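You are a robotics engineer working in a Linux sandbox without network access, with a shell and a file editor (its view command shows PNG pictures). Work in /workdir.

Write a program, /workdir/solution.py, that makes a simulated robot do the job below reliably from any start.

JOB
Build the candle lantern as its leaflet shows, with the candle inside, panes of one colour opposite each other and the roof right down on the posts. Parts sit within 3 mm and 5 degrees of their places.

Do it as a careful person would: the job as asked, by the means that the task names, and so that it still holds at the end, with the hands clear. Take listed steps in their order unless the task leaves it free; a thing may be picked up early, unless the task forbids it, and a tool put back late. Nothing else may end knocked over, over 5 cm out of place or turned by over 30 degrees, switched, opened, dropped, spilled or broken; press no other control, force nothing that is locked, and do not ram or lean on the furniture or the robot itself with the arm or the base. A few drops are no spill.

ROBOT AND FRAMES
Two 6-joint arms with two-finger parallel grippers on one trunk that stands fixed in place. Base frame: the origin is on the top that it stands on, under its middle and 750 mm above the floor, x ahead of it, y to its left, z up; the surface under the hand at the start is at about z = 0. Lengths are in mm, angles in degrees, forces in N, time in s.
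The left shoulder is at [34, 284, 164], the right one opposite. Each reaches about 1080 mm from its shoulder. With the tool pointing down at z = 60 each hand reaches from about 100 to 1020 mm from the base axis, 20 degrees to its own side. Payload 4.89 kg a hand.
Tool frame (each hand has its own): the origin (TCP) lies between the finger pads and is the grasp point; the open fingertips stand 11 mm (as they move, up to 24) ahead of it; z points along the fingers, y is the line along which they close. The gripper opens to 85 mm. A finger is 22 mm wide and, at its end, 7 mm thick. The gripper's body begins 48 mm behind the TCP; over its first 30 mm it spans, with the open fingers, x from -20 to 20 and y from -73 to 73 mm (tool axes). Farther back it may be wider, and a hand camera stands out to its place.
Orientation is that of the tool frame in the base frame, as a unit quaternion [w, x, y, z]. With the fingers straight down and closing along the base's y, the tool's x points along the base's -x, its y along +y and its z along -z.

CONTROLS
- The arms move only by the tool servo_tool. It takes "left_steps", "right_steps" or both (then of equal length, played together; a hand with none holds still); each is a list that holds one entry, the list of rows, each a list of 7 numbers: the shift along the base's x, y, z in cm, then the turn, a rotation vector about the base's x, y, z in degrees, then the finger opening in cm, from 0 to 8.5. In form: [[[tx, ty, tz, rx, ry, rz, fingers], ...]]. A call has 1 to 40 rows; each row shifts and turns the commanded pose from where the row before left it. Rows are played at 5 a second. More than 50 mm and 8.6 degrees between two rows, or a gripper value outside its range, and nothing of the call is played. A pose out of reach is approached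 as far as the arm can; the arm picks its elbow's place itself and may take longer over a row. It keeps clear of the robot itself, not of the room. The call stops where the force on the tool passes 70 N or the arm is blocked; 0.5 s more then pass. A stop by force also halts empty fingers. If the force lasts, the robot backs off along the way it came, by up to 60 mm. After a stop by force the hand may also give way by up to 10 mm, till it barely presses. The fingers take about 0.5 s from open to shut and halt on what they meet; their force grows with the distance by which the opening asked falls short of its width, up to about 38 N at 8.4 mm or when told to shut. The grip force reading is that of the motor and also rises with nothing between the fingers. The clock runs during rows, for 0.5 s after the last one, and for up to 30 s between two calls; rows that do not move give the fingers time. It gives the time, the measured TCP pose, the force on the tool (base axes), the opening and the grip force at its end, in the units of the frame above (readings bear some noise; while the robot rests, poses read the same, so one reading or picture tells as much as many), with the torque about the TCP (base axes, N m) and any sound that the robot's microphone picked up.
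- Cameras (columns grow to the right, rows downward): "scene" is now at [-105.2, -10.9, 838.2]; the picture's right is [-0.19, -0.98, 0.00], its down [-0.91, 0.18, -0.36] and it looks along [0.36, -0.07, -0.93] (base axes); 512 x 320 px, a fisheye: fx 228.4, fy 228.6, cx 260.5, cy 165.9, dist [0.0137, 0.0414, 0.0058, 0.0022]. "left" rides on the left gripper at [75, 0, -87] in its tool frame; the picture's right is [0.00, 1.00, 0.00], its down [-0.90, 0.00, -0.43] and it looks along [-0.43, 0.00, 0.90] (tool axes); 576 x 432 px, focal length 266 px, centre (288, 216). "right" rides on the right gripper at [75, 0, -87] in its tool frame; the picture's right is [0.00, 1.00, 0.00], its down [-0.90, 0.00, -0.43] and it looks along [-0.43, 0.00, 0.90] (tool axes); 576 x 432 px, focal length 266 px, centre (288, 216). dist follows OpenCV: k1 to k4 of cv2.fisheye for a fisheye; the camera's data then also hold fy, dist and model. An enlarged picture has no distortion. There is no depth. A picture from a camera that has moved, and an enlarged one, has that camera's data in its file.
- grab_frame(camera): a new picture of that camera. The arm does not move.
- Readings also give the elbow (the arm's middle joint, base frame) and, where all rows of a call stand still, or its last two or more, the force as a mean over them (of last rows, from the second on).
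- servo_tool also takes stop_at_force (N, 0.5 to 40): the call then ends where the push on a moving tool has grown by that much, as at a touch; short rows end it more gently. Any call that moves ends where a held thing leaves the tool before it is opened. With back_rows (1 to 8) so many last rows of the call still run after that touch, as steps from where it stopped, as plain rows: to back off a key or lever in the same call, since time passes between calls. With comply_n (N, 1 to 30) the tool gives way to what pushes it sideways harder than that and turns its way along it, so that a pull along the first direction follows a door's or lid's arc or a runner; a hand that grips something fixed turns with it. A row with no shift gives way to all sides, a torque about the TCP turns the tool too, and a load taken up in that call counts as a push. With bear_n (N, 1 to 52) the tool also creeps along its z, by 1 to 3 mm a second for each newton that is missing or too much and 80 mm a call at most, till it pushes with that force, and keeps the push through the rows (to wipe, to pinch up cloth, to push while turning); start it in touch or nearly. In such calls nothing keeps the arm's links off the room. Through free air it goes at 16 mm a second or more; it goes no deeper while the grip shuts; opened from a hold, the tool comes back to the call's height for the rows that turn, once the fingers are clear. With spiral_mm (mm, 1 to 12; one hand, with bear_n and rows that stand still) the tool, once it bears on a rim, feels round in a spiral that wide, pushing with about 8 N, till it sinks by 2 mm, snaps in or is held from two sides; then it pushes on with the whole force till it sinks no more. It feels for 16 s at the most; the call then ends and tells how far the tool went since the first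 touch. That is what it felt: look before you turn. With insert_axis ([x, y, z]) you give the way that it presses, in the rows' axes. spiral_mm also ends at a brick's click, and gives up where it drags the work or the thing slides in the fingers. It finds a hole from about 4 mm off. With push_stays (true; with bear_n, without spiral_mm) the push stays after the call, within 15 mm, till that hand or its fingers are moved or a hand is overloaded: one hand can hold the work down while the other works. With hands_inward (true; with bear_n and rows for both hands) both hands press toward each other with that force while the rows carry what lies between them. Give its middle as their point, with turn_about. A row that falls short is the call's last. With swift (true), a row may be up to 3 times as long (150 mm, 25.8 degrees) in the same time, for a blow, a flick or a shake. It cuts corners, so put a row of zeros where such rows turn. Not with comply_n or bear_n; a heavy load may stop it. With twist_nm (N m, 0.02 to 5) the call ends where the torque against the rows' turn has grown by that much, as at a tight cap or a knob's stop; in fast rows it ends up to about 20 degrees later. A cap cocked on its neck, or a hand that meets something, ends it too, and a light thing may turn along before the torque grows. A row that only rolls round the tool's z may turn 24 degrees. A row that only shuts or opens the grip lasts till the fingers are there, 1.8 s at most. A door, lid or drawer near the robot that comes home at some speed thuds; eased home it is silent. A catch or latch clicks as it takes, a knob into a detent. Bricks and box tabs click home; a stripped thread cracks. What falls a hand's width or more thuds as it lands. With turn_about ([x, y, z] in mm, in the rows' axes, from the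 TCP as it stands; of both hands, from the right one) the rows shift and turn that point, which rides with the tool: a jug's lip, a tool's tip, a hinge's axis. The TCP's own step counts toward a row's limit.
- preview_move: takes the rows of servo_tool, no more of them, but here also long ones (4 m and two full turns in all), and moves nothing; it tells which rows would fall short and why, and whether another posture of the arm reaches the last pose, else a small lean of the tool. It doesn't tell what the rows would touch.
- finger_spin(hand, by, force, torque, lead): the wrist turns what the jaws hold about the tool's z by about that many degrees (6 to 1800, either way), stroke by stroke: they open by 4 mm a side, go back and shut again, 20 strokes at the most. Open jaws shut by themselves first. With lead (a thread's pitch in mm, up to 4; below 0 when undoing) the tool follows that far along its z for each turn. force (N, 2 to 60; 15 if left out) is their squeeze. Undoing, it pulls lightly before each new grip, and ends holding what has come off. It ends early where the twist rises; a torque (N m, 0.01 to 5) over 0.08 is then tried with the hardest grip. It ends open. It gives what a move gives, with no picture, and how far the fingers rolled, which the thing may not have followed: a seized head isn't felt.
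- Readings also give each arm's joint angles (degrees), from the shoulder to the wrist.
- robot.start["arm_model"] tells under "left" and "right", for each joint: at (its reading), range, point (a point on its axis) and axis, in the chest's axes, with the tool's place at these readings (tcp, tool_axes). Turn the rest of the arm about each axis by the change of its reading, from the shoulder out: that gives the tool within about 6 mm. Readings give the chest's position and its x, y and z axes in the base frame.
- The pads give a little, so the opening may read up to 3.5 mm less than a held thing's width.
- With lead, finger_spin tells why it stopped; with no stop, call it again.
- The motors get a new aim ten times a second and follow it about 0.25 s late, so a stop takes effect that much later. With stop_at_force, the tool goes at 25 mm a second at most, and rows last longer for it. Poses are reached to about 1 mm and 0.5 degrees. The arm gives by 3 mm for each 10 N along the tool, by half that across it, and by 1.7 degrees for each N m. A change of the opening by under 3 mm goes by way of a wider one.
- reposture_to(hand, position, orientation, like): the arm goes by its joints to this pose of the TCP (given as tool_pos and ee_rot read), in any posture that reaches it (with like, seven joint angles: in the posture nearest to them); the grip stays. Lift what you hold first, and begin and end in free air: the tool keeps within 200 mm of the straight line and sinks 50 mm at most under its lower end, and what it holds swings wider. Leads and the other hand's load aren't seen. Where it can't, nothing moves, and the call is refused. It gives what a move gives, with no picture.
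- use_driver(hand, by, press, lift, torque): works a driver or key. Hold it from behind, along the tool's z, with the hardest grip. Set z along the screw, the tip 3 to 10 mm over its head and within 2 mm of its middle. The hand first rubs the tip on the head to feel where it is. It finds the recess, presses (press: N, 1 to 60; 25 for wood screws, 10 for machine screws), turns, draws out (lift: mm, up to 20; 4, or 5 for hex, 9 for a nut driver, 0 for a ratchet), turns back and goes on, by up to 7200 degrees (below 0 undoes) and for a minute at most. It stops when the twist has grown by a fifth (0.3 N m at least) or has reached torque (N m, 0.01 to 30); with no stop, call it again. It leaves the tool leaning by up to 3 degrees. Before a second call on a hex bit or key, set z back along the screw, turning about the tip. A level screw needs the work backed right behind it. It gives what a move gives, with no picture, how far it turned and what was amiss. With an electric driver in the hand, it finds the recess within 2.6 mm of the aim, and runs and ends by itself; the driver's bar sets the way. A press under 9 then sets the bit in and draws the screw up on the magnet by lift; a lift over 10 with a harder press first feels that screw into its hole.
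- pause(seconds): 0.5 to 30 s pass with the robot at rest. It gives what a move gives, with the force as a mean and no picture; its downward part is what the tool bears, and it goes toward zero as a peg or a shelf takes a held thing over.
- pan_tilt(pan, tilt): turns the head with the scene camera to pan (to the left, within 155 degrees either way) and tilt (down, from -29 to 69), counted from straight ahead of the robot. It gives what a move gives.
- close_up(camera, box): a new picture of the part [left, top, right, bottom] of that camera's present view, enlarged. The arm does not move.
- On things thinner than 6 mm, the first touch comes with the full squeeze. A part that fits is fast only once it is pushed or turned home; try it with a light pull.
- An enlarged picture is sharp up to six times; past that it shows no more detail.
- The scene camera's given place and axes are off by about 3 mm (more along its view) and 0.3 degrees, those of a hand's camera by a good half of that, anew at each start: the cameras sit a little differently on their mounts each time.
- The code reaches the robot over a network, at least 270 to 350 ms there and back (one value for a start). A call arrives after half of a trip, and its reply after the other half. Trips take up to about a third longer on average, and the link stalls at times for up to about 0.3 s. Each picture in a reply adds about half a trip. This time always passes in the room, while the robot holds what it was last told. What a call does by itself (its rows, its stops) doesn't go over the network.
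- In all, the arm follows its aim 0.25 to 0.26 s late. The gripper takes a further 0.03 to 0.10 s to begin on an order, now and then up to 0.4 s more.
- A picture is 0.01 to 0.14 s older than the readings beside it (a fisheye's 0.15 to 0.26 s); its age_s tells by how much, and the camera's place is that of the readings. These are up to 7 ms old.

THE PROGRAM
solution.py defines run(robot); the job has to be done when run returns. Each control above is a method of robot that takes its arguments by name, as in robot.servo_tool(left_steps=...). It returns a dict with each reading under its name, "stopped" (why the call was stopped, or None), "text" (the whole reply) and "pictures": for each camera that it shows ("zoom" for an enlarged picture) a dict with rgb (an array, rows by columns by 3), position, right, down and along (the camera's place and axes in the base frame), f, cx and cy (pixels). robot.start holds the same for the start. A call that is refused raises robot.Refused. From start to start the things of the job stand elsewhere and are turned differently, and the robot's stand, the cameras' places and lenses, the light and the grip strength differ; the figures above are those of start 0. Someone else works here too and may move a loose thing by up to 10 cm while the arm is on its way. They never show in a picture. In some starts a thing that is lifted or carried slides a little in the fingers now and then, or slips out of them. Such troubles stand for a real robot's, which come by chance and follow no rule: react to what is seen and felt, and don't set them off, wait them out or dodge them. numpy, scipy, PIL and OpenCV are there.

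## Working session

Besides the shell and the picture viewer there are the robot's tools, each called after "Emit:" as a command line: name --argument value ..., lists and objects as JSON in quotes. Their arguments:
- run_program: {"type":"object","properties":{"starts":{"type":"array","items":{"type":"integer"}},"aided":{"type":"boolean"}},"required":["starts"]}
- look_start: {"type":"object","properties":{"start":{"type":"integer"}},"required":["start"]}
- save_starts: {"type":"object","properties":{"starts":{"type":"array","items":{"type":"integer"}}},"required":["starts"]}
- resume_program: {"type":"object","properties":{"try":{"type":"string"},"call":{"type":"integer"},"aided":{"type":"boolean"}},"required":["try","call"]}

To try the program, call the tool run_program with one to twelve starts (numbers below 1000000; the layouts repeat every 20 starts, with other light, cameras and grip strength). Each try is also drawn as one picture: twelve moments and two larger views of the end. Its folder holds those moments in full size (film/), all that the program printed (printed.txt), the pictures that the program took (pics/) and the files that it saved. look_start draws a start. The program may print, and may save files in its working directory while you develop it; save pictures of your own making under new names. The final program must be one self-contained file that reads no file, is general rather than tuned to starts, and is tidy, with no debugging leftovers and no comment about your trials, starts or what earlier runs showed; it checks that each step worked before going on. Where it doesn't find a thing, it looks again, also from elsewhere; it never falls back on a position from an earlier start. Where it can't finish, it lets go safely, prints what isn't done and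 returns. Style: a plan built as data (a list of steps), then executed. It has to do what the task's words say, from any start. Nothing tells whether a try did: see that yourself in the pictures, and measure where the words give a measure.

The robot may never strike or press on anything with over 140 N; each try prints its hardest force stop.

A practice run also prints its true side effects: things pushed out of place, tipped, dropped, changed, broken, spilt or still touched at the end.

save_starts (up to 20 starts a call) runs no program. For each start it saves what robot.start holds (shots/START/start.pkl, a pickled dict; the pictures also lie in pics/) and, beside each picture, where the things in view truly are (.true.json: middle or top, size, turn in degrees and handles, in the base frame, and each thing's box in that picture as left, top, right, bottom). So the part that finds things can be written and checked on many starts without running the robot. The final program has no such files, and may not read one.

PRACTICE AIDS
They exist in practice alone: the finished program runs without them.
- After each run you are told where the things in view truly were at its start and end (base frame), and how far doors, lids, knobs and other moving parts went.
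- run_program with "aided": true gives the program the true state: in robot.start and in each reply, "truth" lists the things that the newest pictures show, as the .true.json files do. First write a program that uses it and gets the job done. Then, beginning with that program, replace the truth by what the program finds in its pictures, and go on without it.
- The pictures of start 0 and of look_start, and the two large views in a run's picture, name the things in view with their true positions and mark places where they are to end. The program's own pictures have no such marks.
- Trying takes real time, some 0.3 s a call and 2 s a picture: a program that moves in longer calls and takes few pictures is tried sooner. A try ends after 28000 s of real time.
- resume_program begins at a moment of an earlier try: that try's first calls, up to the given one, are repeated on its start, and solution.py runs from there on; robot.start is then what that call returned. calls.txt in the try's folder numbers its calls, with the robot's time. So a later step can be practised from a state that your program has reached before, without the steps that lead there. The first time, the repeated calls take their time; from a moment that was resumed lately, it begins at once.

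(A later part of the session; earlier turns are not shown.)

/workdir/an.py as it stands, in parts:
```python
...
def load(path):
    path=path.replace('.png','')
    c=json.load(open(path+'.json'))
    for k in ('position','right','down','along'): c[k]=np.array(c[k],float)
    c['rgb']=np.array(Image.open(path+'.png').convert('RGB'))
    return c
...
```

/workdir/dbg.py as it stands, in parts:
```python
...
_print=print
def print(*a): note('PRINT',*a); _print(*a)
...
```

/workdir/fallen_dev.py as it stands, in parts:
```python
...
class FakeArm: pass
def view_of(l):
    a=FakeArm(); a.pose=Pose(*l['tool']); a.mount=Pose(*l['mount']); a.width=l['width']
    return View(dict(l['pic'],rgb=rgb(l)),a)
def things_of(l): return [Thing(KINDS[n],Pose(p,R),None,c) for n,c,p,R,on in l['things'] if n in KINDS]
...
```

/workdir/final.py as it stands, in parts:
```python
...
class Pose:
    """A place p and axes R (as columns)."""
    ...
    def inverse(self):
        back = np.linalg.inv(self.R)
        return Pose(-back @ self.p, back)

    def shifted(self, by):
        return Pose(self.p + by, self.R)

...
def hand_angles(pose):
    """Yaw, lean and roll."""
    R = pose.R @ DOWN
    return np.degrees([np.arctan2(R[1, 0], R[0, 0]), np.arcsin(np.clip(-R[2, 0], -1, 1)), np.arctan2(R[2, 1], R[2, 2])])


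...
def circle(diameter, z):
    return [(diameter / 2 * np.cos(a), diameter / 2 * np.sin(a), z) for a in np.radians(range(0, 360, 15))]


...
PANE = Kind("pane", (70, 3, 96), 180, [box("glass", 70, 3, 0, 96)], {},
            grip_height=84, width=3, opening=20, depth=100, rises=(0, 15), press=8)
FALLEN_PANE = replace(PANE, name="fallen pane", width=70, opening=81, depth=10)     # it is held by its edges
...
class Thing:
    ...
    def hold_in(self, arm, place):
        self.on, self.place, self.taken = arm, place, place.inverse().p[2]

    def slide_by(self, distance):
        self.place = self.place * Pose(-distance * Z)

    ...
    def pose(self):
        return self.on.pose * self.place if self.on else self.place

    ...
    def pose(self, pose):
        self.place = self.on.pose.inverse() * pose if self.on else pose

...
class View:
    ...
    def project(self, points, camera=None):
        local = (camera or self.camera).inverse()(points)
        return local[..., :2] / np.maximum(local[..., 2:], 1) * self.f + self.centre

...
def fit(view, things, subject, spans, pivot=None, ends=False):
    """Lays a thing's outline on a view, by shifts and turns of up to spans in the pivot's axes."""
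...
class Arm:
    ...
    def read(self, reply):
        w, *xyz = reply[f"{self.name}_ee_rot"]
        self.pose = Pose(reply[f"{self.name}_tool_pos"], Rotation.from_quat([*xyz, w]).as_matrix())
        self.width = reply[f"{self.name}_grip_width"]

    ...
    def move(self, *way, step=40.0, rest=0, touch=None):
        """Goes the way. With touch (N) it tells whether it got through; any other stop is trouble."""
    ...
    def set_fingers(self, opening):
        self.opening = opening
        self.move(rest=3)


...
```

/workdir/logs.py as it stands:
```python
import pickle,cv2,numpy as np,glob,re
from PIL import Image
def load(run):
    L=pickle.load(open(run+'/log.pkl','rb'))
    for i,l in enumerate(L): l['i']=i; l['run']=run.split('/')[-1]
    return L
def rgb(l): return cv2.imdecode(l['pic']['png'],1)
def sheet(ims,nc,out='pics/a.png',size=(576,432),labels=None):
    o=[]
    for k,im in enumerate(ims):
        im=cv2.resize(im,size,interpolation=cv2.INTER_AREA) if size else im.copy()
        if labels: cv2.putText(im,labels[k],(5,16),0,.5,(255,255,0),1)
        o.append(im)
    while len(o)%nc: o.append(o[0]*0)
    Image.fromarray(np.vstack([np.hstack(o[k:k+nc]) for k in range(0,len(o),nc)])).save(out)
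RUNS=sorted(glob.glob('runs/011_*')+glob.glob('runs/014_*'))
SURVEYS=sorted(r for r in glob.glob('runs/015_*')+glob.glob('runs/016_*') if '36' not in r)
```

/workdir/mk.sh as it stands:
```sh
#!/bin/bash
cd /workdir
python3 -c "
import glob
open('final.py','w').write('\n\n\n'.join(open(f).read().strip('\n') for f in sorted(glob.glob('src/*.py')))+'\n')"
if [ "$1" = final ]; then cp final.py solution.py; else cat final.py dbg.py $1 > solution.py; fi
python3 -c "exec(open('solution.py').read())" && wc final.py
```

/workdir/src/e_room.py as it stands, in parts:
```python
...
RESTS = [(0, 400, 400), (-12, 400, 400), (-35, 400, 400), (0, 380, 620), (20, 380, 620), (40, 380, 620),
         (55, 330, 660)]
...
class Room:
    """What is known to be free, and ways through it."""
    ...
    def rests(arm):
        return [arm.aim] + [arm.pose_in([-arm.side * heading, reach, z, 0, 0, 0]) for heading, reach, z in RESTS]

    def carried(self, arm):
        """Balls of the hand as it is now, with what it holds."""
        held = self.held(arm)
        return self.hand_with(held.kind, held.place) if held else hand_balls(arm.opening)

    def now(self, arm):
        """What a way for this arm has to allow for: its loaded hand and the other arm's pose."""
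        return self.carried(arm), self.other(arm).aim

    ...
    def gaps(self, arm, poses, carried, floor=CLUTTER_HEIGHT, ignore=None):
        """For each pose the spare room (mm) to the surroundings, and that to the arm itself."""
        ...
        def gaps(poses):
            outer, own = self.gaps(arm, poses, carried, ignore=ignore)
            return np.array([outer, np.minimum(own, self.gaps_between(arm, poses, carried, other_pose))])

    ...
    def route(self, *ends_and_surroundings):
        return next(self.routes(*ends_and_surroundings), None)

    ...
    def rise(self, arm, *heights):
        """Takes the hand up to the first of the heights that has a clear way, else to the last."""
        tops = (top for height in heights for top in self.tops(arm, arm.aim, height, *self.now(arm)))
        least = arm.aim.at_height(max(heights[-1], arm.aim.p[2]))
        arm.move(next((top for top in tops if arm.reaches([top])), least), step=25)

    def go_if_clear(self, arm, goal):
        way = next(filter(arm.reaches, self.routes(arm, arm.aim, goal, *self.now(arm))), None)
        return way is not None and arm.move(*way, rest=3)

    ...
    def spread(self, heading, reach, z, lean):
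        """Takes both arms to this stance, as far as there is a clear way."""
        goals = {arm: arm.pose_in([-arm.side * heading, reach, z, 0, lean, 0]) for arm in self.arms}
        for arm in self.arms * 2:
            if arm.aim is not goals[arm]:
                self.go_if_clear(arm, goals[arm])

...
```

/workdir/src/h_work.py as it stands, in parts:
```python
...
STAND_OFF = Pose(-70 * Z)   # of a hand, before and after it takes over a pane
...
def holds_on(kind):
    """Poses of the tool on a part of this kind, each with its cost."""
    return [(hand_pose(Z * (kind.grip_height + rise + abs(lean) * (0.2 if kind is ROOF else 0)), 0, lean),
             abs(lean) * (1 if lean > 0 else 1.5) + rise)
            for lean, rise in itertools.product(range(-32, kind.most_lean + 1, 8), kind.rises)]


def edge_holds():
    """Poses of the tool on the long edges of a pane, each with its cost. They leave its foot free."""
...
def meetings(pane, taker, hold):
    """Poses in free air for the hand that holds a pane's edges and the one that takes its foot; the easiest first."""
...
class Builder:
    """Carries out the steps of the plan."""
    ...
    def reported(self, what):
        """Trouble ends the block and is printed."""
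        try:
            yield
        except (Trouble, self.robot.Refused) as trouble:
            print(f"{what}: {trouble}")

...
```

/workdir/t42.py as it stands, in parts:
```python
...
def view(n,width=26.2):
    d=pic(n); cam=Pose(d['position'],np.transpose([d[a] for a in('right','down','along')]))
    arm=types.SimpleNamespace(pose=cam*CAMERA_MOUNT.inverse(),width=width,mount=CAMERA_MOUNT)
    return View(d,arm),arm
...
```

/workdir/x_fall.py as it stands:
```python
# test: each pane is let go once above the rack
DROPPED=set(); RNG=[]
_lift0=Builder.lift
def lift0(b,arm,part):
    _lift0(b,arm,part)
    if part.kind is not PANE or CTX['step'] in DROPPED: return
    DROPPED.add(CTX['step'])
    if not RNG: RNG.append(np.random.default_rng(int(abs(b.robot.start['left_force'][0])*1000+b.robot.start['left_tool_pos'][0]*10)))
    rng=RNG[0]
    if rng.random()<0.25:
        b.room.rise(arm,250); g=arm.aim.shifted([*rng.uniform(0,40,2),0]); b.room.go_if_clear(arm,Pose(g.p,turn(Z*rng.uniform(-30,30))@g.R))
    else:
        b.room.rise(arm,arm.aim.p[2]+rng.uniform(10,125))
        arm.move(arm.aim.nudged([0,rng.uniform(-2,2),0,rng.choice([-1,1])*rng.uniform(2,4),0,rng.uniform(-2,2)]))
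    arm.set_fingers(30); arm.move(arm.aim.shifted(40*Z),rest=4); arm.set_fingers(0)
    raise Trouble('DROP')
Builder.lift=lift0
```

```bash
cd /workdir; ./mk.sh x_fall.py
```

```text
 1631 10228 83456 final.py
```

Emit:
run_program --starts '[304,325,326,329,333,338]' --aided true

```text
start 304: the program ran to its end; ended at 792 s after 550 calls; force stops 0; side effects: none; picture: runs/056_start304/film.png
truly, at the start (base frame, mm): lantern base middle [367.0, -112.0, 14.0], turned -26.0 degrees; lantern post middle [444.0, 103.0, 69.0], turned -66.0 degrees; lantern post middle [420.0, 158.0, 69.0], turned -66.0 degrees; lantern post middle [365.0, 133.0, 69.0], turned -66.0 degrees; lantern post middle [390.0, 78.0, 69.0], turned -66.0 degrees; lantern pane middle [331.0, -300.0, 56.0], turned -96.0 degrees; lantern pane middle [379.0, -305.0, 56.0], turned -96.0 degrees; lantern pane middle [475.0, -315.0, 56.0], turned -96.0 degrees; lantern pane middle [427.0, -310.0, 56.0], turned -96.0 degrees; lantern candle middle [240.0, -192.0, 28.0], turned -146.0 degrees; lantern roof middle [231.0, 112.0, 32.0], turned -84.0 degrees; wick rod middle [419.0, 316.0, 71.0], turned 90.0 degrees; post block middle [405.0, 118.0, 14.0], turned -66.0 degrees; wick rod middle [363.0, 318.0, 71.0], turned 90.0 degrees; pane block middle [403.0, -307.0, 13.0], turned -96.0 degrees; wick rod middle [417.0, 372.0, 71.0], turned 90.0 degrees
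truly, at the end (base frame, mm): lantern base middle [367.0, -112.0, 14.0], turned -26.0 degrees; lantern post middle [385.0, -165.0, 69.0], turned -117.0 degrees; lantern post middle [313.0, -130.0, 69.0], turned -117.0 degrees; lantern post middle [349.0, -58.0, 69.0], turned -116.0 degrees; lantern post middle [420.0, -94.0, 69.0], turned -116.0 degrees; lantern pane middle [332.0, -299.0, 56.0], turned -96.0 degrees; lantern pane middle [379.0, -305.0, 56.0], turned -96.0 degrees; lantern pane middle [475.0, -315.0, 56.0], turned -96.0 degrees; lantern pane middle [427.0, -310.0, 56.0], turned -96.0 degrees; lantern candle middle [367.0, -112.0, 51.0], turned -160.0 degrees; lantern roof middle [231.0, 112.0, 32.0], turned -84.0 degrees; wick rod middle [419.0, 316.0, 71.0], turned 90.0 degrees; wick rod middle [417.0, 372.0, 71.0], turned 90.0 degrees; wick rod middle [363.0, 318.0, 71.0], turned 90.0 degrees; wick rod middle [361.0, 372.0, 71.0], turned 90.0 degrees; pane block middle [403.0, -307.0, 13.0], turned -96.0 degrees
candle into the round recess: the candle slid in the fingers
amber pane 1 between the posts: DROP
amber pane 1 between the posts: the pane slid in the fingers
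amber pane 1 between the posts: the pane slid in the fingers
amber pane 1 between the posts: the pane slid in the fingers
amber pane 1 between the posts: the pane slid in the fingers
amber pane 1 between the posts: the pane slid in the fingers
amber pane 1 between the posts: the pane slid in the fingers
amber pane 1 between the posts: the pane slid in the fingers
Giving up, as it failed 8 times. Not done: amber pane 1 between the posts; amber pane 2 between the posts; blue pane 1 between the posts; blue pane 2 between the posts; roof down on the posts

start 325: the program ran to its end; ended at 1328 s after 876 calls; force stops 0; side effects: none; picture: runs/056_start325/film.png
truly, at the start (base frame, mm): lantern base middle [402.0, -76.0, 14.0], turned -9.0 degrees; lantern post middle [401.0, 164.0, 69.0], turned -127.0 degrees; lantern post middle [437.0, 212.0, 69.0], turned -127.0 degrees; lantern post middle [388.0, 248.0, 69.0], turned -127.0 degrees; lantern post middle [353.0, 200.0, 69.0], turned -127.0 degrees; lantern pane middle [273.0, -253.0, 56.0], turned -78.0 degrees; lantern pane middle [320.0, -243.0, 56.0], turned -78.0 degrees; lantern pane middle [414.0, -223.0, 56.0], turned -78.0 degrees; lantern pane middle [367.0, -233.0, 56.0], turned -78.0 degrees; lantern candle middle [166.0, -104.0, 28.0], turned -80.0 degrees; lantern roof middle [102.0, 112.0, 32.0], turned -1.0 degrees; wick rod middle [369.0, 416.0, 71.0], turned 90.0 degrees; post block middle [395.0, 206.0, 14.0], turned -127.0 degrees; lantern leaflet middle [587.0, -10.0, 133.0], turned -91.0 degrees; pane block middle [343.0, -238.0, 13.0], turned -78.0 degrees; wick rod middle [313.0, 418.0, 71.0], turned 90.0 degrees
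truly, at the end (base frame, mm): lantern base middle [402.0, -76.0, 14.0], turned -9.0 degrees; lantern post middle [356.0, -109.0, 69.0], turned -100.0 degrees; lantern post middle [435.0, -122.0, 69.0], turned -99.0 degrees; lantern post middle [448.0, -43.0, 69.0], turned -99.0 degrees; lantern post middle [369.0, -30.0, 69.0], turned -99.0 degrees; lantern pane middle [396.0, -115.0, 76.0], turned -9.0 degrees; lantern pane middle [363.0, -70.0, 76.0], turned 81.0 degrees; lantern pane middle [408.0, -37.0, 76.0], turned 171.0 degrees; lantern pane middle [442.0, -82.0, 76.0], turned 81.0 degrees; lantern candle middle [401.0, -75.0, 51.0], turned -71.0 degrees; lantern roof middle [401.0, -75.0, 152.0], turned -99.0 degrees; post block middle [395.0, 205.0, 14.0], turned -127.0 degrees; pane block middle [375.0, -217.0, 13.0], turned -78.0 degrees; rod block middle [340.0, 445.0, 20.0], turned -90.0 degrees; lantern leaflet middle [588.0, -10.0, 133.0], turned -91.0 degrees
amber pane 1 between the posts: DROP
amber pane 1 between the posts: the left arm stopped short: stopped in row 7 (left hand): the held thing left the tool; the commanded pose is now the measured one
amber pane 2 between the posts: DROP
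amber pane 2 between the posts: no arm had room for the fallen pane
blue pane 1 between the posts: DROP
blue pane 2 between the posts: DROP
The lantern is built.

start 326: the program ran to its end; ended at 1012 s after 710 calls; force stops 0; side effects: none; picture: runs/056_start326/film.png
truly, at the start (base frame, mm): lantern base middle [311.0, 25.0, 14.0], turned -13.0 degrees; lantern post middle [410.0, 225.0, 69.0], turned -59.0 degrees; lantern post middle [379.0, 277.0, 69.0], turned -59.0 degrees; lantern post middle [328.0, 245.0, 69.0], turned -59.0 degrees; lantern post middle [359.0, 194.0, 69.0], turned -59.0 degrees; lantern pane middle [334.0, -231.0, 56.0], turned -96.0 degrees; lantern pane middle [382.0, -236.0, 56.0], turned -96.0 degrees; lantern pane middle [477.0, -246.0, 56.0], turned -96.0 degrees; lantern pane middle [429.0, -241.0, 56.0], turned -96.0 degrees; lantern candle middle [251.0, -95.0, 28.0], turned 119.0 degrees; lantern roof middle [148.0, 70.0, 32.0], turned 106.0 degrees; lantern leaflet middle [625.0, -25.0, 133.0], turned -89.0 degrees; pane block middle [405.0, -238.0, 13.0], turned -96.0 degrees; rod block middle [390.0, 445.0, 20.0], turned -90.0 degrees; post block middle [369.0, 235.0, 14.0], turned -59.0 degrees; taper rack leaflet middle [639.0, 670.0, 133.0], turned -90.0 degrees
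truly, at the end (base frame, mm): lantern base middle [311.0, 25.0, 14.0], turned -13.0 degrees; lantern post middle [341.0, -23.0, 69.0], turned -103.0 degrees; lantern post middle [280.0, 73.0, 69.0], turned -103.0 degrees; lantern post middle [359.0, 55.0, 69.0], turned -103.0 degrees; lantern post middle [263.0, -5.0, 69.0], turned -103.0 degrees; lantern pane middle [319.0, 64.0, 76.0], turned 167.0 degrees; lantern pane middle [540.0, 263.0, 2.0], turned -123.0 degrees; lantern pane middle [303.0, -14.0, 76.0], turned -12.0 degrees; lantern pane middle [429.0, -241.0, 56.0], turned -96.0 degrees; lantern candle middle [311.0, 26.0, 51.0], turned 106.0 degrees; lantern roof middle [148.0, 70.0, 32.0], turned 106.0 degrees; wick rod middle [419.0, 416.0, 71.0], turned 90.0 degrees; wick rod middle [363.0, 418.0, 71.0], turned 90.0 degrees; wick rod middle [417.0, 472.0, 71.0], turned 90.0 degrees; wick rod middle [361.0, 472.0, 71.0], turned 90.0 degrees; pane block middle [405.0, -238.0, 13.0], turned -96.0 degrees
amber pane 1 between the posts: DROP
amber pane 2 between the posts: DROP
blue pane 1 between the posts: DROP
blue pane 1 between the posts: the right arm stopped short: stopped in row 16 (right hand): the held thing left the tool; the commanded pose is now the measured one
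blue pane 1 between the posts: cannot find the pane
blue pane 1 between the posts: cannot find the pane
blue pane 1 between the posts: cannot find the pane
blue pane 1 between the posts: cannot find the pane
blue pane 1 between the posts: cannot find the pane
blue pane 1 between the posts: cannot find the pane
Giving up, as it failed 8 times. Not done: blue pane 1 between the posts; blue pane 2 between the posts; roof down on the posts

start 329: the program ran to its end; ended at 1530 s after 1021 calls; force stops 0; side effects: none; picture: runs/056_start329/film.png
truly, at the start (base frame, mm): lantern base middle [412.0, -20.0, 14.0], turned 141.0 degrees; lantern post middle [433.0, 210.0, 69.0], turned -84.0 degrees; lantern post middle [427.0, 270.0, 69.0], turned -84.0 degrees; lantern post middle [368.0, 264.0, 69.0], turned -84.0 degrees; lantern post middle [374.0, 204.0, 69.0], turned -84.0 degrees; lantern pane middle [298.0, -194.0, 56.0], turned -109.0 degrees; lantern pane middle [343.0, -210.0, 56.0], turned -109.0 degrees; lantern pane middle [434.0, -242.0, 56.0], turned -109.0 degrees; lantern pane middle [388.0, -226.0, 56.0], turned -109.0 degrees; lantern candle middle [195.0, -4.0, 28.0], turned 58.0 degrees; lantern roof middle [210.0, 226.0, 32.0], turned -60.0 degrees; pane block middle [366.0, -218.0, 13.0], turned -109.0 degrees; lantern leaflet middle [623.0, 13.0, 133.0], turned -85.0 degrees; taper rack leaflet middle [639.0, 670.0, 133.0], turned -90.0 degrees; rod block middle [390.0, 445.0, 20.0], turned -90.0 degrees; post block middle [400.0, 237.0, 14.0], turned -84.0 degrees
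truly, at the end (base frame, mm): lantern base middle [412.0, -23.0, 14.0], turned 139.0 degrees; lantern post middle [415.0, -80.0, 69.0], turned -131.0 degrees; lantern post middle [469.0, -19.0, 69.0], turned -132.0 degrees; lantern post middle [409.0, 33.0, 69.0], turned -132.0 degrees; lantern post middle [355.0, -27.0, 69.0], turned -131.0 degrees; lantern pane middle [385.0, -53.0, 76.0], turned -42.0 degrees; lantern pane middle [382.0, 4.0, 76.0], turned -131.0 degrees; lantern pane middle [438.0, 7.0, 76.0], turned 139.0 degrees; lantern pane middle [387.0, -232.0, 54.0], turned -111.0 degrees; lantern candle middle [412.0, -23.0, 51.0], turned 75.0 degrees; lantern roof middle [210.0, 226.0, 32.0], turned -60.0 degrees; wick rod middle [419.0, 416.0, 71.0], turned 90.0 degrees; wick rod middle [363.0, 418.0, 71.0], turned 90.0 degrees; wick rod middle [361.0, 472.0, 71.0], turned 90.0 degrees; post block middle [400.0, 237.0, 14.0], turned -84.0 degrees; pane block middle [365.0, -219.0, 13.0], turned -109.0 degrees
candle into the round recess: the candle has moved
amber pane 1 between the posts: DROP
amber pane 2 between the posts: DROP
blue pane 1 between the posts: DROP
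blue pane 2 between the posts: DROP
blue pane 2 between the posts: the pane does not go into its seat
blue pane 2 between the posts: the pane slid in the fingers
blue pane 2 between the posts: the pane slid in the fingers
blue pane 2 between the posts: the pane slid in the fingers
blue pane 2 between the posts: the pane slid in the fingers
blue pane 2 between the posts: the pane slid in the fingers
blue pane 2 between the posts: the pane slid in the fingers
Giving up, as it failed 8 times. Not done: blue pane 2 between the posts; roof down on the posts

start 333: the program ran to its end; ended at 985 s after 663 calls; force stops 0; side effects: none; picture: runs/056_start333/film.png
truly, at the start (base frame, mm): lantern base middle [418.0, -29.0, 14.0], turned 152.0 degrees; lantern post middle [457.0, 223.0, 69.0], turned -68.0 degrees; lantern post middle [435.0, 279.0, 69.0], turned -68.0 degrees; lantern post middle [379.0, 256.0, 69.0], turned -68.0 degrees; lantern post middle [402.0, 201.0, 69.0], turned -68.0 degrees; lantern pane middle [276.0, -211.0, 56.0], turned -99.0 degrees; lantern pane middle [324.0, -218.0, 56.0], turned -99.0 degrees; lantern pane middle [418.0, -234.0, 56.0], turned -99.0 degrees; lantern pane middle [371.0, -226.0, 56.0], turned -99.0 degrees; lantern candle middle [259.0, 20.0, 28.0], turned 30.0 degrees; lantern roof middle [139.0, 91.0, 32.0], turned -149.0 degrees; lantern leaflet middle [629.0, -81.0, 133.0], turned -86.0 degrees; wick rod middle [419.0, 416.0, 71.0], turned 90.0 degrees; wick rod middle [417.0, 472.0, 71.0], turned 90.0 degrees; post block middle [418.0, 240.0, 14.0], turned -68.0 degrees; pane block middle [347.0, -222.0, 13.0], turned -99.0 degrees
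truly, at the end (base frame, mm): lantern base middle [418.0, -29.0, 14.0], turned 152.0 degrees; lantern post middle [434.0, -83.0, 69.0], turned -118.0 degrees; lantern post middle [364.0, -45.0, 69.0], turned -118.0 degrees; lantern post middle [402.0, 26.0, 69.0], turned -118.0 degrees; lantern post middle [472.0, -12.0, 69.0], turned -118.0 degrees; lantern pane middle [399.0, -63.0, 76.0], turned -28.0 degrees; lantern pane middle [326.0, -219.0, 56.0], turned -99.0 degrees; lantern pane middle [510.0, -134.0, 2.0], turned -1.0 degrees; lantern pane middle [371.0, -226.0, 56.0], turned -99.0 degrees; lantern candle middle [418.0, -28.0, 51.0], turned 13.0 degrees; lantern roof middle [139.0, 91.0, 32.0], turned -149.0 degrees; wick rod middle [419.0, 416.0, 71.0], turned 90.0 degrees; wick rod middle [362.0, 418.0, 71.0], turned 90.0 degrees; wick rod middle [417.0, 472.0, 71.0], turned 90.0 degrees; wick rod middle [361.0, 472.0, 71.0], turned 90.0 degrees; post block middle [418.0, 240.0, 14.0], turned -68.0 degrees
amber pane 1 between the posts: DROP
amber pane 2 between the posts: DROP
amber pane 2 between the posts: the right hand met something on its way down
amber pane 2 between the posts: the right hand met something on its way down
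amber pane 2 between the posts: the right hand met something on its way down
amber pane 2 between the posts: the right hand met something on its way down
amber pane 2 between the posts: the fingers missed the fallen pane
amber pane 2 between the posts: the fingers missed the fallen pane
amber pane 2 between the posts: the fingers missed the fallen pane
Giving up, as it failed 8 times. Not done: amber pane 2 between the posts; blue pane 1 between the posts; blue pane 2 between the posts; roof down on the posts

start 338: the program ran to its end; ended at 1080 s after 723 calls; force stops 0; side effects: none; picture: runs/056_start338/film.png
truly, at the start (base frame, mm): lantern base middle [370.0, 15.0, 14.0], turned -39.0 degrees; lantern post middle [462.0, 157.0, 69.0], turned -98.0 degrees; lantern post middle [470.0, 216.0, 69.0], turned -98.0 degrees; lantern post middle [410.0, 224.0, 69.0], turned -98.0 degrees; lantern post middle [402.0, 165.0, 69.0], turned -98.0 degrees; lantern pane middle [260.0, -264.0, 56.0], turned -74.0 degrees; lantern pane middle [306.0, -250.0, 56.0], turned -74.0 degrees; lantern pane middle [399.0, -223.0, 56.0], turned -74.0 degrees; lantern pane middle [353.0, -236.0, 56.0], turned -74.0 degrees; lantern candle middle [349.0, -121.0, 28.0], turned -49.0 degrees; lantern roof middle [144.0, 96.0, 32.0], turned 20.0 degrees; lantern leaflet middle [635.0, 55.0, 133.0], turned -91.0 degrees; post block middle [436.0, 191.0, 14.0], turned -98.0 degrees; rod block middle [390.0, 445.0, 20.0], turned -90.0 degrees; pane block middle [329.0, -243.0, 13.0], turned -74.0 degrees
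truly, at the end (base frame, mm): lantern base middle [370.0, 15.0, 14.0], turned -39.0 degrees; lantern post middle [375.0, -41.0, 69.0], turned -129.0 degrees; lantern post middle [426.0, 21.0, 69.0], turned -129.0 degrees; lantern post middle [364.0, 71.0, 69.0], turned -128.0 degrees; lantern post middle [314.0, 9.0, 69.0], turned -130.0 degrees; lantern pane middle [395.0, 46.0, 76.0], turned 141.0 degrees; lantern pane middle [400.0, -10.0, 76.0], turned 51.0 degrees; lantern pane middle [344.0, -16.0, 76.0], turned -40.0 degrees; lantern pane middle [339.0, 40.0, 76.0], turned -129.0 degrees; lantern candle middle [369.0, 15.0, 51.0], turned -34.0 degrees; lantern roof middle [370.0, 14.0, 152.0], turned -39.0 degrees; post block middle [436.0, 190.0, 14.0], turned -98.0 degrees; pane block middle [329.0, -243.0, 13.0], turned -74.0 degrees; rod block middle [390.0, 445.0, 20.0], turned -90.0 degrees; lantern leaflet middle [635.0, 55.0, 133.0], turned -91.0 degrees
amber pane 1 between the posts: DROP
amber pane 2 between the posts: DROP
blue pane 1 between the posts: DROP
blue pane 2 between the posts: DROP
The lantern is built.
```

```bash
cd /workdir; sed -n '/DROP/,$p' runs/056_start304/notes.txt | grep -vE "survey|track|confirm" | cut -c1-150 | head -10; sed -n '/blue pane 2 .*DROP/,$p' runs/056_start329/notes.txt | grep -vE "survey|track" | cut -c1-150 | head -38
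```

```text
[54 t=436] PRINT amber pane 1 between the posts: DROP
[61 t=469]  BEST seek 4 sup 1.0 [ 329.9 -298.4   56.2] 2 err [-0.1 -0.4  0.2] yaw -0.3 tilt 2 moved 2.1 2.4
[61 t=469]  seek pane pane rack
[61 t=469] TAKE pane right [ 331.6 -299.7] [84. -0.  0.] h 84.0
[65 t=494]  slideL pane lean 0 true [-1.9  0.6  0.2] tilt 0 fit [-0.1 14.3] 1.0 used [-0.1 14.3] w 2.7
[65 t=503] PRINT amber pane 1 between the posts: the pane slid in the fingers
[68 t=514] TAKE pane right [ 331.5 -300.1] [84. -0.  0.] h 84.0
[72 t=540]  slideL pane lean 0 true [-1.1  0.1 -0. ] tilt 0 fit [-0.1 15. ] 1.0 used [-0.1 15. ] w 2.6
[72 t=549] PRINT amber pane 1 between the posts: the pane slid in the fingers
[75 t=561] TAKE pane right [ 331.3 -299.6] [84. -0.  0.] h 84.0
[107 t=931] PRINT blue pane 2 between the posts: DROP
[114 t=962]  BEST seek 4 sup 0.9 [ 423.8 -208.6   74.9] 0 err [-0.2  0.4  0.9] yaw 0.1 tilt 0 moved None None
[114 t=962]  seek fallen pane None
[115 t=967]  confirm  pane 0.9 0.6
[116 t=975]  confirm  pane 1.0 0.8
[116 t=992]  picked ('right', 70.6, array([-17.,  42.,  -0.]), array([ 0.7, 10.4, 59.1]), 42)
[118 t=1006]  BEST over 2 sup 0.8 [353.3   5.5 281. ] 64 err [3.3 6.5 3. ] yaw 3.1 tilt 115 moved 8.9 2.5
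[118 t=1035]  passed left 2.8
[119 t=1041]  slide pane lean 0 true [ 1.2 -0.2  8.6] tilt 178 fit [0.  0.5] 0.5 used [0. 0.] w 2.8
[120 t=1048]  slide pane lean 0 true [1.7 0.3 8.4] tilt 178 fit [ 0. -3.] 0.4 used [0. 0.] w 2.8
[120 t=1060]  JAM pane [ 5.1 -0.5 71.5] [3.1 3.9 6.1]
[121 t=1068]  slide pane lean 0 true [13.   0.3 -2. ] tilt 140 fit [-3.5 -0. ] 0.5 used [-3.5  0. ] w 3.1
[121 t=1078]  JAM pane [ 0.6  0.9 88.9] [1.2 1.7 3. ]
[122 t=1084]  slide pane lean 0 true [16.3 -0.3 -2.3] tilt 138 fit [-3.  0.] 0.5 used [-3.  0.] w 3.1
[122 t=1096]  JAM pane [ 1.3 -1.2 93.6] [1.6 1.9 3.2]
[123 t=1104]  slide pane lean 0 true [19.7  0.3 -2.7] tilt 138 fit [-1.6  0. ] 0.5 used [-1.6  0. ] w 3.1
[123 t=1116]  JAM pane [ 2.8 -1.1 71. ] [3.2 3.4 4.9]
[124 t=1124]  slide pane lean 0 true [22.3  0.2 -4.9] tilt 134 fit [1.4 0. ] 0.5 used [1.4 0. ] w 3.1
[124 t=1135]  JAM pane [ 2.6 -1.6 72.1] [1.4 2.9 4. ]
[125 t=1143]  slide pane lean 0 true [21.3  0.1 -6.4] tilt 130 fit [-0.9 -0. ] 0.5 used [0. 0.] w 2.9
[125 t=1153]  JAM pane [ 2.3  0.2 68.3] [3.5 3.8 4.2]
[126 t=1160]  slide pane lean 0 true [20.6 -0.  -7.5] tilt 128 fit [-1.9  0. ] 0.2 used [0. 0.] w 2.9
[126 t=1169]  JAM pane [  0.5  -0.4 100.7] [ 0.7 -0.9  0.3]
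[127 t=1178]  slide pane lean 0 true [21.6  0.2 -6.5] tilt 128 fit [-0.  13.7] 0.5 used [-0.  13.7] w 2.9
[128 t=1190]  slide pane lean 0 true [ 21.2  -0.1 -20.2] tilt 128 fit [-0. -0.] 0.7 used [ 0. -0.] w 2.9
[128 t=1203]  insert pane [ 1.1 -0.1  4.9] [ 0.3 -0.3  0.9]
[128 t=1208] PRINT blue pane 2 between the posts: the pane does not go into its seat
[134 t=1248] cal left [-0.2  0.6  6.1] [0.82, 0.84, 0.8, 0.83] [0. 0. 0.] yaw -0.6 tilt 0
[134 t=1248] TAKE pane right [ 387.8 -227. ] [71. -0.  0.] h 84.0
[136 t=1262]  confirm  rack 1.0 0.1
[137 t=1267]  confirm  rack 1.0 0.2
[138 t=1272]  slideL pane lean 0 true [ 5.7 -0.5  2.6] tilt 105 fit [ 0.1 15.7] 1.0 used [ 0.1 15.7] w 2.8
[138 t=1280] PRINT blue pane 2 between the posts: the pane slid in the fingers
[141 t=1292] TAKE pane right [ 387.7 -226.5] [71. -0.  0.] h 84.0
[143 t=1308]  confirm  rack 1.0 0.4
[144 t=1316]  confirm  rack 1.0 0.6
[145 t=1320]  slideL pane lean 0 true [6.1 0.2 1.5] tilt 105 fit [-0.  15.5] 1.0 used [-0.  15.5] w 2.8
[145 t=1329] PRINT blue pane 2 between the posts: the pane slid in the fingers
```

```bash
cd /workdir; cat > t72.py <<'E'
exec(open('fallen_dev.py').read())
ims=[]
for run,i in eval(sys.argv[1]):
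    L=load('runs/'+run)
    i0=max(l['i'] for l in L[:i+1] if l['tag']=='lift')
    def held(l):
        T=things_of(l); return T,[t for t,e in zip(T,l['things']) if e[4]=='arm'][0]
    place=Pose(*L[i0]['tool']).inverse()*held(L[i0])[1].pose
    l=L[i]; T,part=held(l); arm=FakeArm(); arm.pose=Pose(*l['tool']); part.hold_in(arm,place); view=view_of(l)
    im=np.clip(255*(rgb(l)/255)**.7,0,255).astype(np.uint8)
    for ends in (True,False):
        o=[]
        for s in range(0,37,6):
            part.slide_by(s-part.slide); f=fit(view,T,part,[0,0,3.5,0,0,0],Pose(arm.pose.p,part.pose.R),ends=ends)
            o.append((round((f.pose.inverse()*arm.pose).p[2]-part.taken),round(float(f.support),2),round(float(f.contrast),2)))
            if ends and s in(0,12) and f.edges:
                for p in view.project(f.pose(f.edges.points)): cv2.circle(im,tuple(p.astype(int)),1,(255,0,0) if s else (0,255,0),-1)
        print(run,i,ends,o)
    ims.append(im)
sheet(ims,2)
E
python3 t72.py "(('056_start304',65),('056_start304',54),('056_start329',138),('056_start329',121))"; cp pics/a.png pics/b.png; python3 - <<'E'
exec(open('fallen_dev.py').read())
L=load('runs/056_start329')
sheet([rgb(L[i]) for i in (116,117,118,119)],2)
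E
```

```text
056_start304 65 True [(-2, 0.5, 0.47), (6, 0.0, 0.03), (14, 1.0, 0.94), (14, 1.0, 0.94), (23, 0.0, 0.11), (27, 0.0, 0.0), (36, 0.0, 0.0)]
056_start304 65 False [(-2, 0.78, 0.75), (6, 0.66, 0.64), (10, 0.67, 0.64), (17, 0.73, 0.7), (23, 0.76, 0.73), (30, 0.73, 0.7), (35, 0.79, 0.75)]
056_start304 54 True [(0, 1.0, 0.9), (0, 1.0, 0.91), (14, 1.0, 0.94), (14, 1.0, 0.94), (24, 0.0, 0.07), (30, 0.0, 0.0), (36, 0.0, 0.0)]
056_start304 54 False [(0, 0.81, 0.78), (6, 0.65, 0.62), (10, 0.67, 0.64), (19, 0.71, 0.68), (24, 0.7, 0.67), (29, 0.67, 0.63), (36, 0.63, 0.59)]
056_start329 138 True [(0, 0.0, 0.01), (6, 0.0, 0.0), (16, 1.0, 0.93), (16, 1.0, 0.93), (23, 0.0, 0.0), (30, 0.0, 0.0), (36, 0.0, 0.0)]
056_start329 138 False [(9, 0.81, 0.79), (14, 0.84, 0.83), (16, 0.85, 0.83), (16, 0.87, 0.86), (24, 0.82, 0.82), (31, 0.85, 0.85), (38, 0.84, 0.83)]
056_start329 121 True [(-2, 0.5, 0.46), (6, 0.0, 0.0), (12, 0.0, 0.0), (18, 0.0, 0.0), (23, 0.5, 0.4), (30, 0.0, 0.0), (37, 0.0, 0.04)]
056_start329 121 False [(-2, 0.66, 0.63), (-3, 0.7, 0.68), (3, 0.67, 0.65), (9, 0.69, 0.68), (23, 0.62, 0.61), (21, 0.57, 0.56), (27, 0.35, 0.34)]
```

View /workdir/pics/b.png

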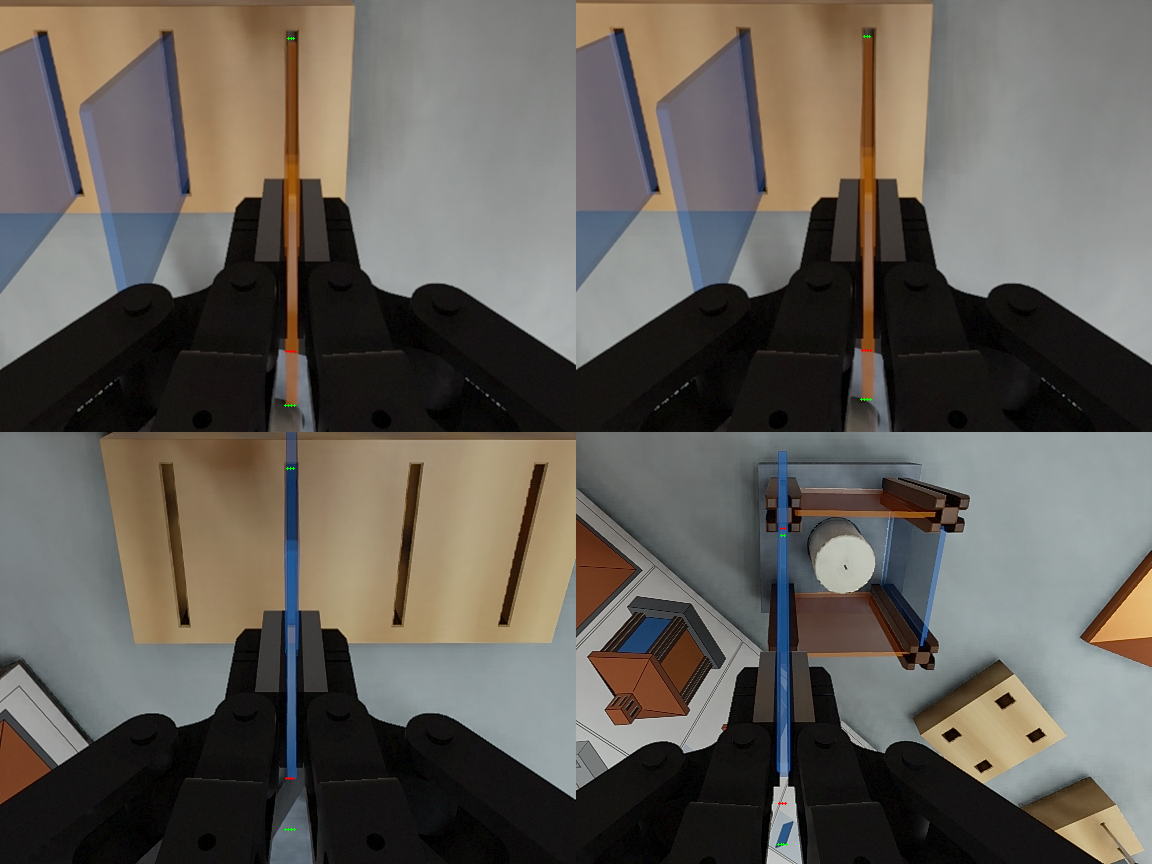

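View /workdir/pics/a.png

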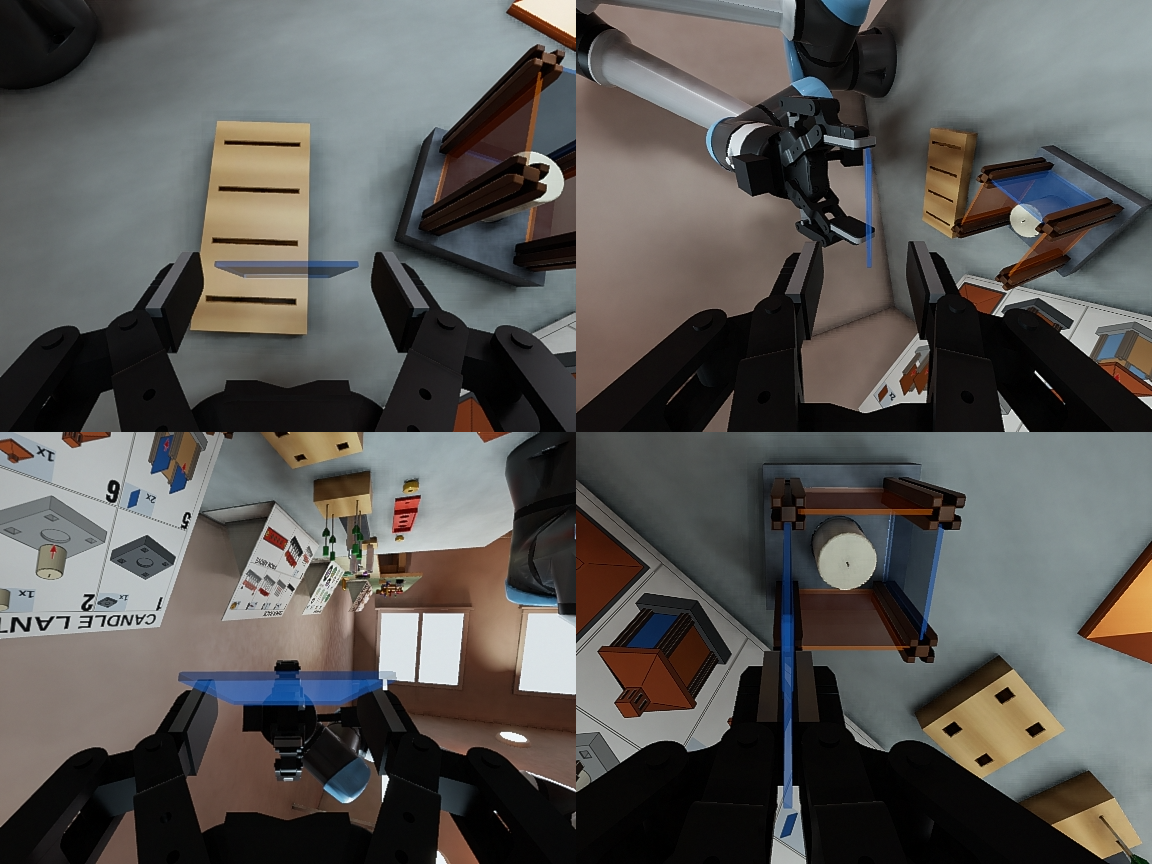

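```bash
cd /workdir; echo inserts $(cat runs/0[3-5]*/notes.txt runs/02[6-9]*/notes.txt | grep -c "insert pane"); for f in runs/02[6-9]*/notes.txt runs/0[3-5]*/notes.txt; do grep -E "TAKE pane|JAM pane|slide pane|insert pane|passed" $f | awk -v f=$f '/TAKE/{h=$NF} /passed/{h="over"} /JAM/{j=$0; getline; match($0,/tilt [0-9]+/); sub(/.*JAM pane/,"",j); print substr(f,6,12),h,j,substr($0,RSTART,RLENGTH)}'; done | head -50; sed -n '/blue pane 1 .*DROP/,$p' runs/056_start326/notes.txt | grep -vE "survey|track" | cut -c1-150 | head -10;  sed -n '/amber pane 1 .*DROP/,$p' runs/056_start325/notes.txt | grep -vE "survey|track" | cut -c1-150 | head -14
```

```text
inserts 270
029_start203 84.0  [-0.3 -0.6 99. ] [-0.5  0.8  0. ] tilt 0
037_start241 84.0  [-0.2  0.  15.9] [-0.3  0.4 -0.8] tilt 0
037_start241 84.0  [-0.9  0.5 17.9] [-0.5 -0.5  1.2] tilt 0
037_start241 84.0  [-1.1 -0.8 97.3] [0.3 0.3 0. ] tilt 0
037_start241 84.0  [ 0.2  0.5 96.1] [-0.9  0.6  1.2] tilt 0
037_start241 84.0  [-0.6 -2.2 99.9] [-0.3 -0.2  0.2] tilt 0
037_start241 84.0  [ 0.5 -0.5 96. ] [0.2 0.4 0.4] tilt 0
037_start241 84.0  [ 1.  -0.6 96.2] [ 0.9 -1.3  0.7] tilt 0
037_start241 84.0  [ 0.2 -1.7 99.9] [-0.3 -0.3  0.1] tilt 0
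037_start241 84.0  [-0.3  0.2 99.5] [ 0.   0.5 -0.6] tilt 0
037_start241 84.0  [ 0.2 -0.1 95.9] [ 0.5 -0.4  0.2] tilt 1
037_start241 84.0  [-0.2 -0.1 24.1] [-0.6  0.7  0.7] tilt 0
037_start241 84.0  [ 0.5 -0.2 19.5] [ 0.3 -0.4  0.1] tilt 0
037_start241 84.0  [ 0.2  0.2 93.4] [ 0.1 -1.4  1.8] tilt 0
037_start241 84.0  [ 0.5  0.5 93.4] [-0.1  0.   2.2] tilt 0
037_start241 84.0  [ 0.5 -0.3 96.4] [0.4 0.2 0.6] tilt 0
037_start241 84.0  [ 1.1  0.8 96.8] [-0.5  0.9  0.6] tilt 1
037_start241 84.0  [ 1.4 -1.3 97.3] [ 0.7 -0.1  0.1] tilt 0
037_start241 84.0  [ 0.6 -1.4 93.7] [-0.8  0.4  1.7] tilt 0
037_start241 84.0  [ 0.1 -0.7 96.8] [-0.4  0.7  1.3] tilt 0
037_start241 84.0  [-0.3  1.1 15.4] [0.2 0.2 0.8] tilt 0
037_start241 84.0  [-1.1  0.6 93.6] [0.2 0.5 0.1] tilt 0
037_start241 84.0  [-0.3 -0.8 93.5] [-0.4  0.4  1.7] tilt 0
037_start241 84.0  [ 0.9 -0.1 93.6] [-0.1  0.1  2.2] tilt 0
037_start241 84.0  [ 0.2  0.1 93. ] [ 0.4 -0.1  1.5] tilt 0
037_start241 84.0  [-0.2 -0.2 93.1] [-0.2  0.8  0.8] tilt 1
037_start241 84.0  [ 0.6  2.  96.4] [0.5 0.4 0.7] tilt 0
037_start241 84.0  [ 0.6 -0.9 94.3] [-0.2 -0.6  2. ] tilt 3
037_start241 84.0  [-0.8  0.6 13.8] [-0.5 -0.6  1.6] tilt 4
037_start241 84.0  [ 0.3  1.1 16.2] [-0.4  0.   1.2] tilt 4
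037_start241 84.0  [-0.1  2.4 18.3] [-0.5  0.4  0.8] tilt 4
037_start241 84.0  [ 1.8 -0.3 99.2] [-1.3  0.1  0.8] tilt 0
037_start241 84.0  [-0.8 -0.4 96.2] [-0.7  1.1  0.8] tilt 0
037_start241 84.0  [ 0.6  0.2 95.7] [0.2 0.7 1.4] tilt 0
037_start241 84.0  [ 1.1  0.7 99. ] [-0.4  0.9 -0.4] tilt 0
037_start241 84.0  [ 1.1  0.1 98.6] [ 0.  -0.9  0. ] tilt 1
037_start241 84.0  [ 0.1 -0.1 98.6] [0.5 0.  0.3] tilt 0
037_start241 84.0  [ 1.4 -1.4 95.1] [-0.5 -0.5  0.8] tilt 0
037_start241 84.0  [ 0.6  1.1 16.8] [-0.3 -0.4 -0.3] tilt 1
037_start241 84.0  [ 0.6 -0.1 16.5] [-0.7  2.2  2.4] tilt 1
037_start241 84.0  [ 1.4  0.5 17. ] [-0.3 -0.9  0.1] tilt 0
037_start241 84.0  [ 1.  -0.2 17.5] [-0.6 -0.1  1.7] tilt 0
054_start310 over  [ 1.  -0.6 99.4] [ 0.4 -0.3 -0.4] tilt 0
054_start310 over  [ 0.2  0.  99.2] [ 0.2 -0.4 -0.1] tilt 0
055_start321 84.0  [  0.4  -1.  106.8] [0.1 1.1 1. ] tilt 3
055_start321 84.0  [ 0.6 -0.3 99.7] [0.2 0.3 0.8] tilt 3
055_start337 84.0  [  3.1   0.6 114.1] [-0.7  0.   1.1] tilt 0
056_start329 84.0  [-1.3 -0.5 99.2] [0.  0.6 0.9] tilt 0
056_start329 over  [ 5.1 -0.5 71.5] [3.1 3.9 6.1] tilt 140
056_start329 over  [ 0.6  0.9 88.9] [1.2 1.7 3. ] tilt 138
[82 t=711] PRINT blue pane 1 between the posts: DROP
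[89 t=743]  BEST seek 4 sup 1.0 [ 335.1 -230.9   28. ] 90 err [ 0.1 -0.9  0. ] yaw -0.1 tilt 90 moved 54.5 89.6
[89 t=743]  seek fallen pane None
[90 t=747]  confirm  pane 1.0 1.4
[91 t=756]  confirm  pane 1.0 0.9
[91 t=774]  picked ('right', 70.3, array([-6., -0., -1.]), array([ -0.1, -14. ,  59.9]), 90)
[91 t=784] STOPPED stopped in row 16 (right hand): the held thing left the tool; the commanded pose is now the measured one
[91 t=784] PRINT blue pane 1 between the posts: the right arm stopped short: stopped in row 16 (right hand): the held thing left the tool; the command
[98 t=818]  BEST seek 4 sup 0.4 [158.   54.2  80.8] 15 err [-145.    68.2    4.8] yaw 70.5 tilt 0 moved None None
[98 t=818] PRINT blue pane 1 between the posts: cannot find the pane
[47 t=405] PRINT amber pane 1 between the posts: DROP
[54 t=437]  BEST seek 4 sup 0.9 [ 231.  -265.7   20.4] 68 err [ 1.  -0.7  1.4] yaw 0.2 tilt 112 moved 56.3 179.7
[54 t=437]  seek fallen pane None
[55 t=448]  confirm  pane 1.0 1.1
[56 t=458]  confirm  pane 0.6 1.2
[56 t=472] REFUSED ['left_steps'] 4 left hand would fall short: row 4 (row 4: the arm would meet the other arm; short by 20.0 mm and 0.0 degrees; no c
[56 t=472] REFUSED ['left_steps'] 4 left hand would fall short: row 4 (row 4: the arm would meet the other arm; short by 21.0 mm and 0.0 degrees; no c
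[56 t=472] REFUSED ['left_steps'] 4 left hand would fall short: row 4 (row 4: the arm would meet the other arm; short by 32.0 mm and 0.0 degrees; no c
[56 t=472] REFUSED ['left_steps'] 4 left hand would fall short: row 4 (row 4: the arm would meet the other arm; short by 71.0 mm and 0.0 degrees; no c
[56 t=477] STOPPED stopped in row 7 (left hand): the held thing left the tool; the commanded pose is now the measured one
[56 t=477] PRINT amber pane 1 between the posts: the left arm stopped short: stopped in row 7 (left hand): the held thing left the tool; the commanded
[56 t=477] REFUSED ['left_steps'] 3 left hand would fall short: row 3 (row 3: the arm would meet the other arm; short by 18.0 mm and 0.0 degrees; no c
[56 t=477] REFUSED ['left_steps'] 3 left hand would fall short: row 3 (row 3: the arm would meet the other arm; short by 19.0 mm and 0.0 degrees; no c
[56 t=477] REFUSED ['left_steps'] 3 left hand would fall short: row 3 (row 3: the arm would meet the other arm; short by 31.0 mm and 0.0 degrees; no c
```

```bash
cd /workdir; grep -h "BEST over" runs/05*/notes.txt | sed 's/.*err//' | cut -c1-80 | awk '{print $(NF-1),$NF}' | tr '\n' ';'; echo; awk '$2>752 && $2<786' runs/056_start326/calls.txt | tr '\n' ';'; head -3 runs/056_start326/calls.txt
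```

```text
0.9 0.4;0.9 0.9;1.4 0.7;0.9 0.5;1.4 0.8;1.8 0.9;1.2 0.8;0.6 1.1;2.7 1.1;2.0 1.9;1.5 1.1;0.7 0.8;1.4 1.2;1.3 2.1;2.4 1.6;1.9 2.2;6.7 10.4;1.7 1.8;2.0 1.4;2.3 0.4;1.0 0.7;2.1 0.4;1.0 0.4;1.2 0.9;2.8 2.1;1.7 0.6;1.4 0.6;3.0 2.1;1.5 0.3;3.4 5.9;8.9 2.5;3.6 5.2;0.6 1.7;1.7 0.6;1.9 1.0;
511 752.7 s servo_tool;512 754.4 s servo_tool;513 755.8 s servo_tool;514 756.2 s grab_frame;515 758.6 s servo_tool;516 760.2 s servo_tool;517 761.7 s servo_tool;518 763.1 s servo_tool;519 767.0 s servo_tool;520 768.7 s servo_tool;521 770.8 s servo_tool;522 771.1 s preview_move;523 774.4 s servo_tool;524 774.7 s preview_move;525 777.0 s servo_tool;526 777.3 s preview_move;527 779.6 s servo_tool;528 779.9 s preview_move;529 780.3 s preview_move;530 784.3 s servo_tool;531 784.7 s preview_move;1 0.2 s preview_move
2 1.6 s servo_tool
3 2.0 s preview_move
```

```bash
cd /workdir; cat > x_edge.py <<'E'
SQ=0
def run(robot):
    room=Room(robot); taker,giver=room.arms; room.sides=[-644,736]
    room.kit=room.kit[-1:]; pane=room.kit[0]; pane.kind=FALLEN_PANE
    _print(giver.pose.p,hand_angles(giver.pose),giver.width)
    giver.set_fingers(SQ); _print('shut',giver.pose.p,giver.width,giver.force)
    hold=[h for h,c in edge_holds() if c==0 and h.p[1]<0][0]; pane.hold_in(giver,hold.inverse())
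    giver.move(giver.aim.shifted(25*Z),step=5,rest=2); _print('up',giver.width)
    room.rise(giver,360); room.spread(*RESTS[0],0); _print('rest',giver.width)
    for given,taken in meetings(pane,taker,holds_on(PANE)[8][0]):
        if room.gaps(taker,[taken,taken*STAND_OFF],room.carried(taker)).min()>=0 and room.route(giver,giver.aim,given,*room.now(giver)): break
    room.go_if_clear(taker,taken*STAND_OFF)
    for k in range(3):
        with Builder(robot).reported('x'):
            _print(room.go_if_clear(giver,given),'met',giver.width,hand_angles(giver.pose).round())
            if not k: robot.close_up(camera='left',box=[180,100,400,265])
            room.go_if_clear(giver,room.rests(giver)[1]); _print('back',giver.width)
        if giver.width<60: _print(giver.pose.p,hand_angles(giver.pose)); break
E
./mk.sh x_edge.py
```

```text
 1631 10228 83456 final.py
```

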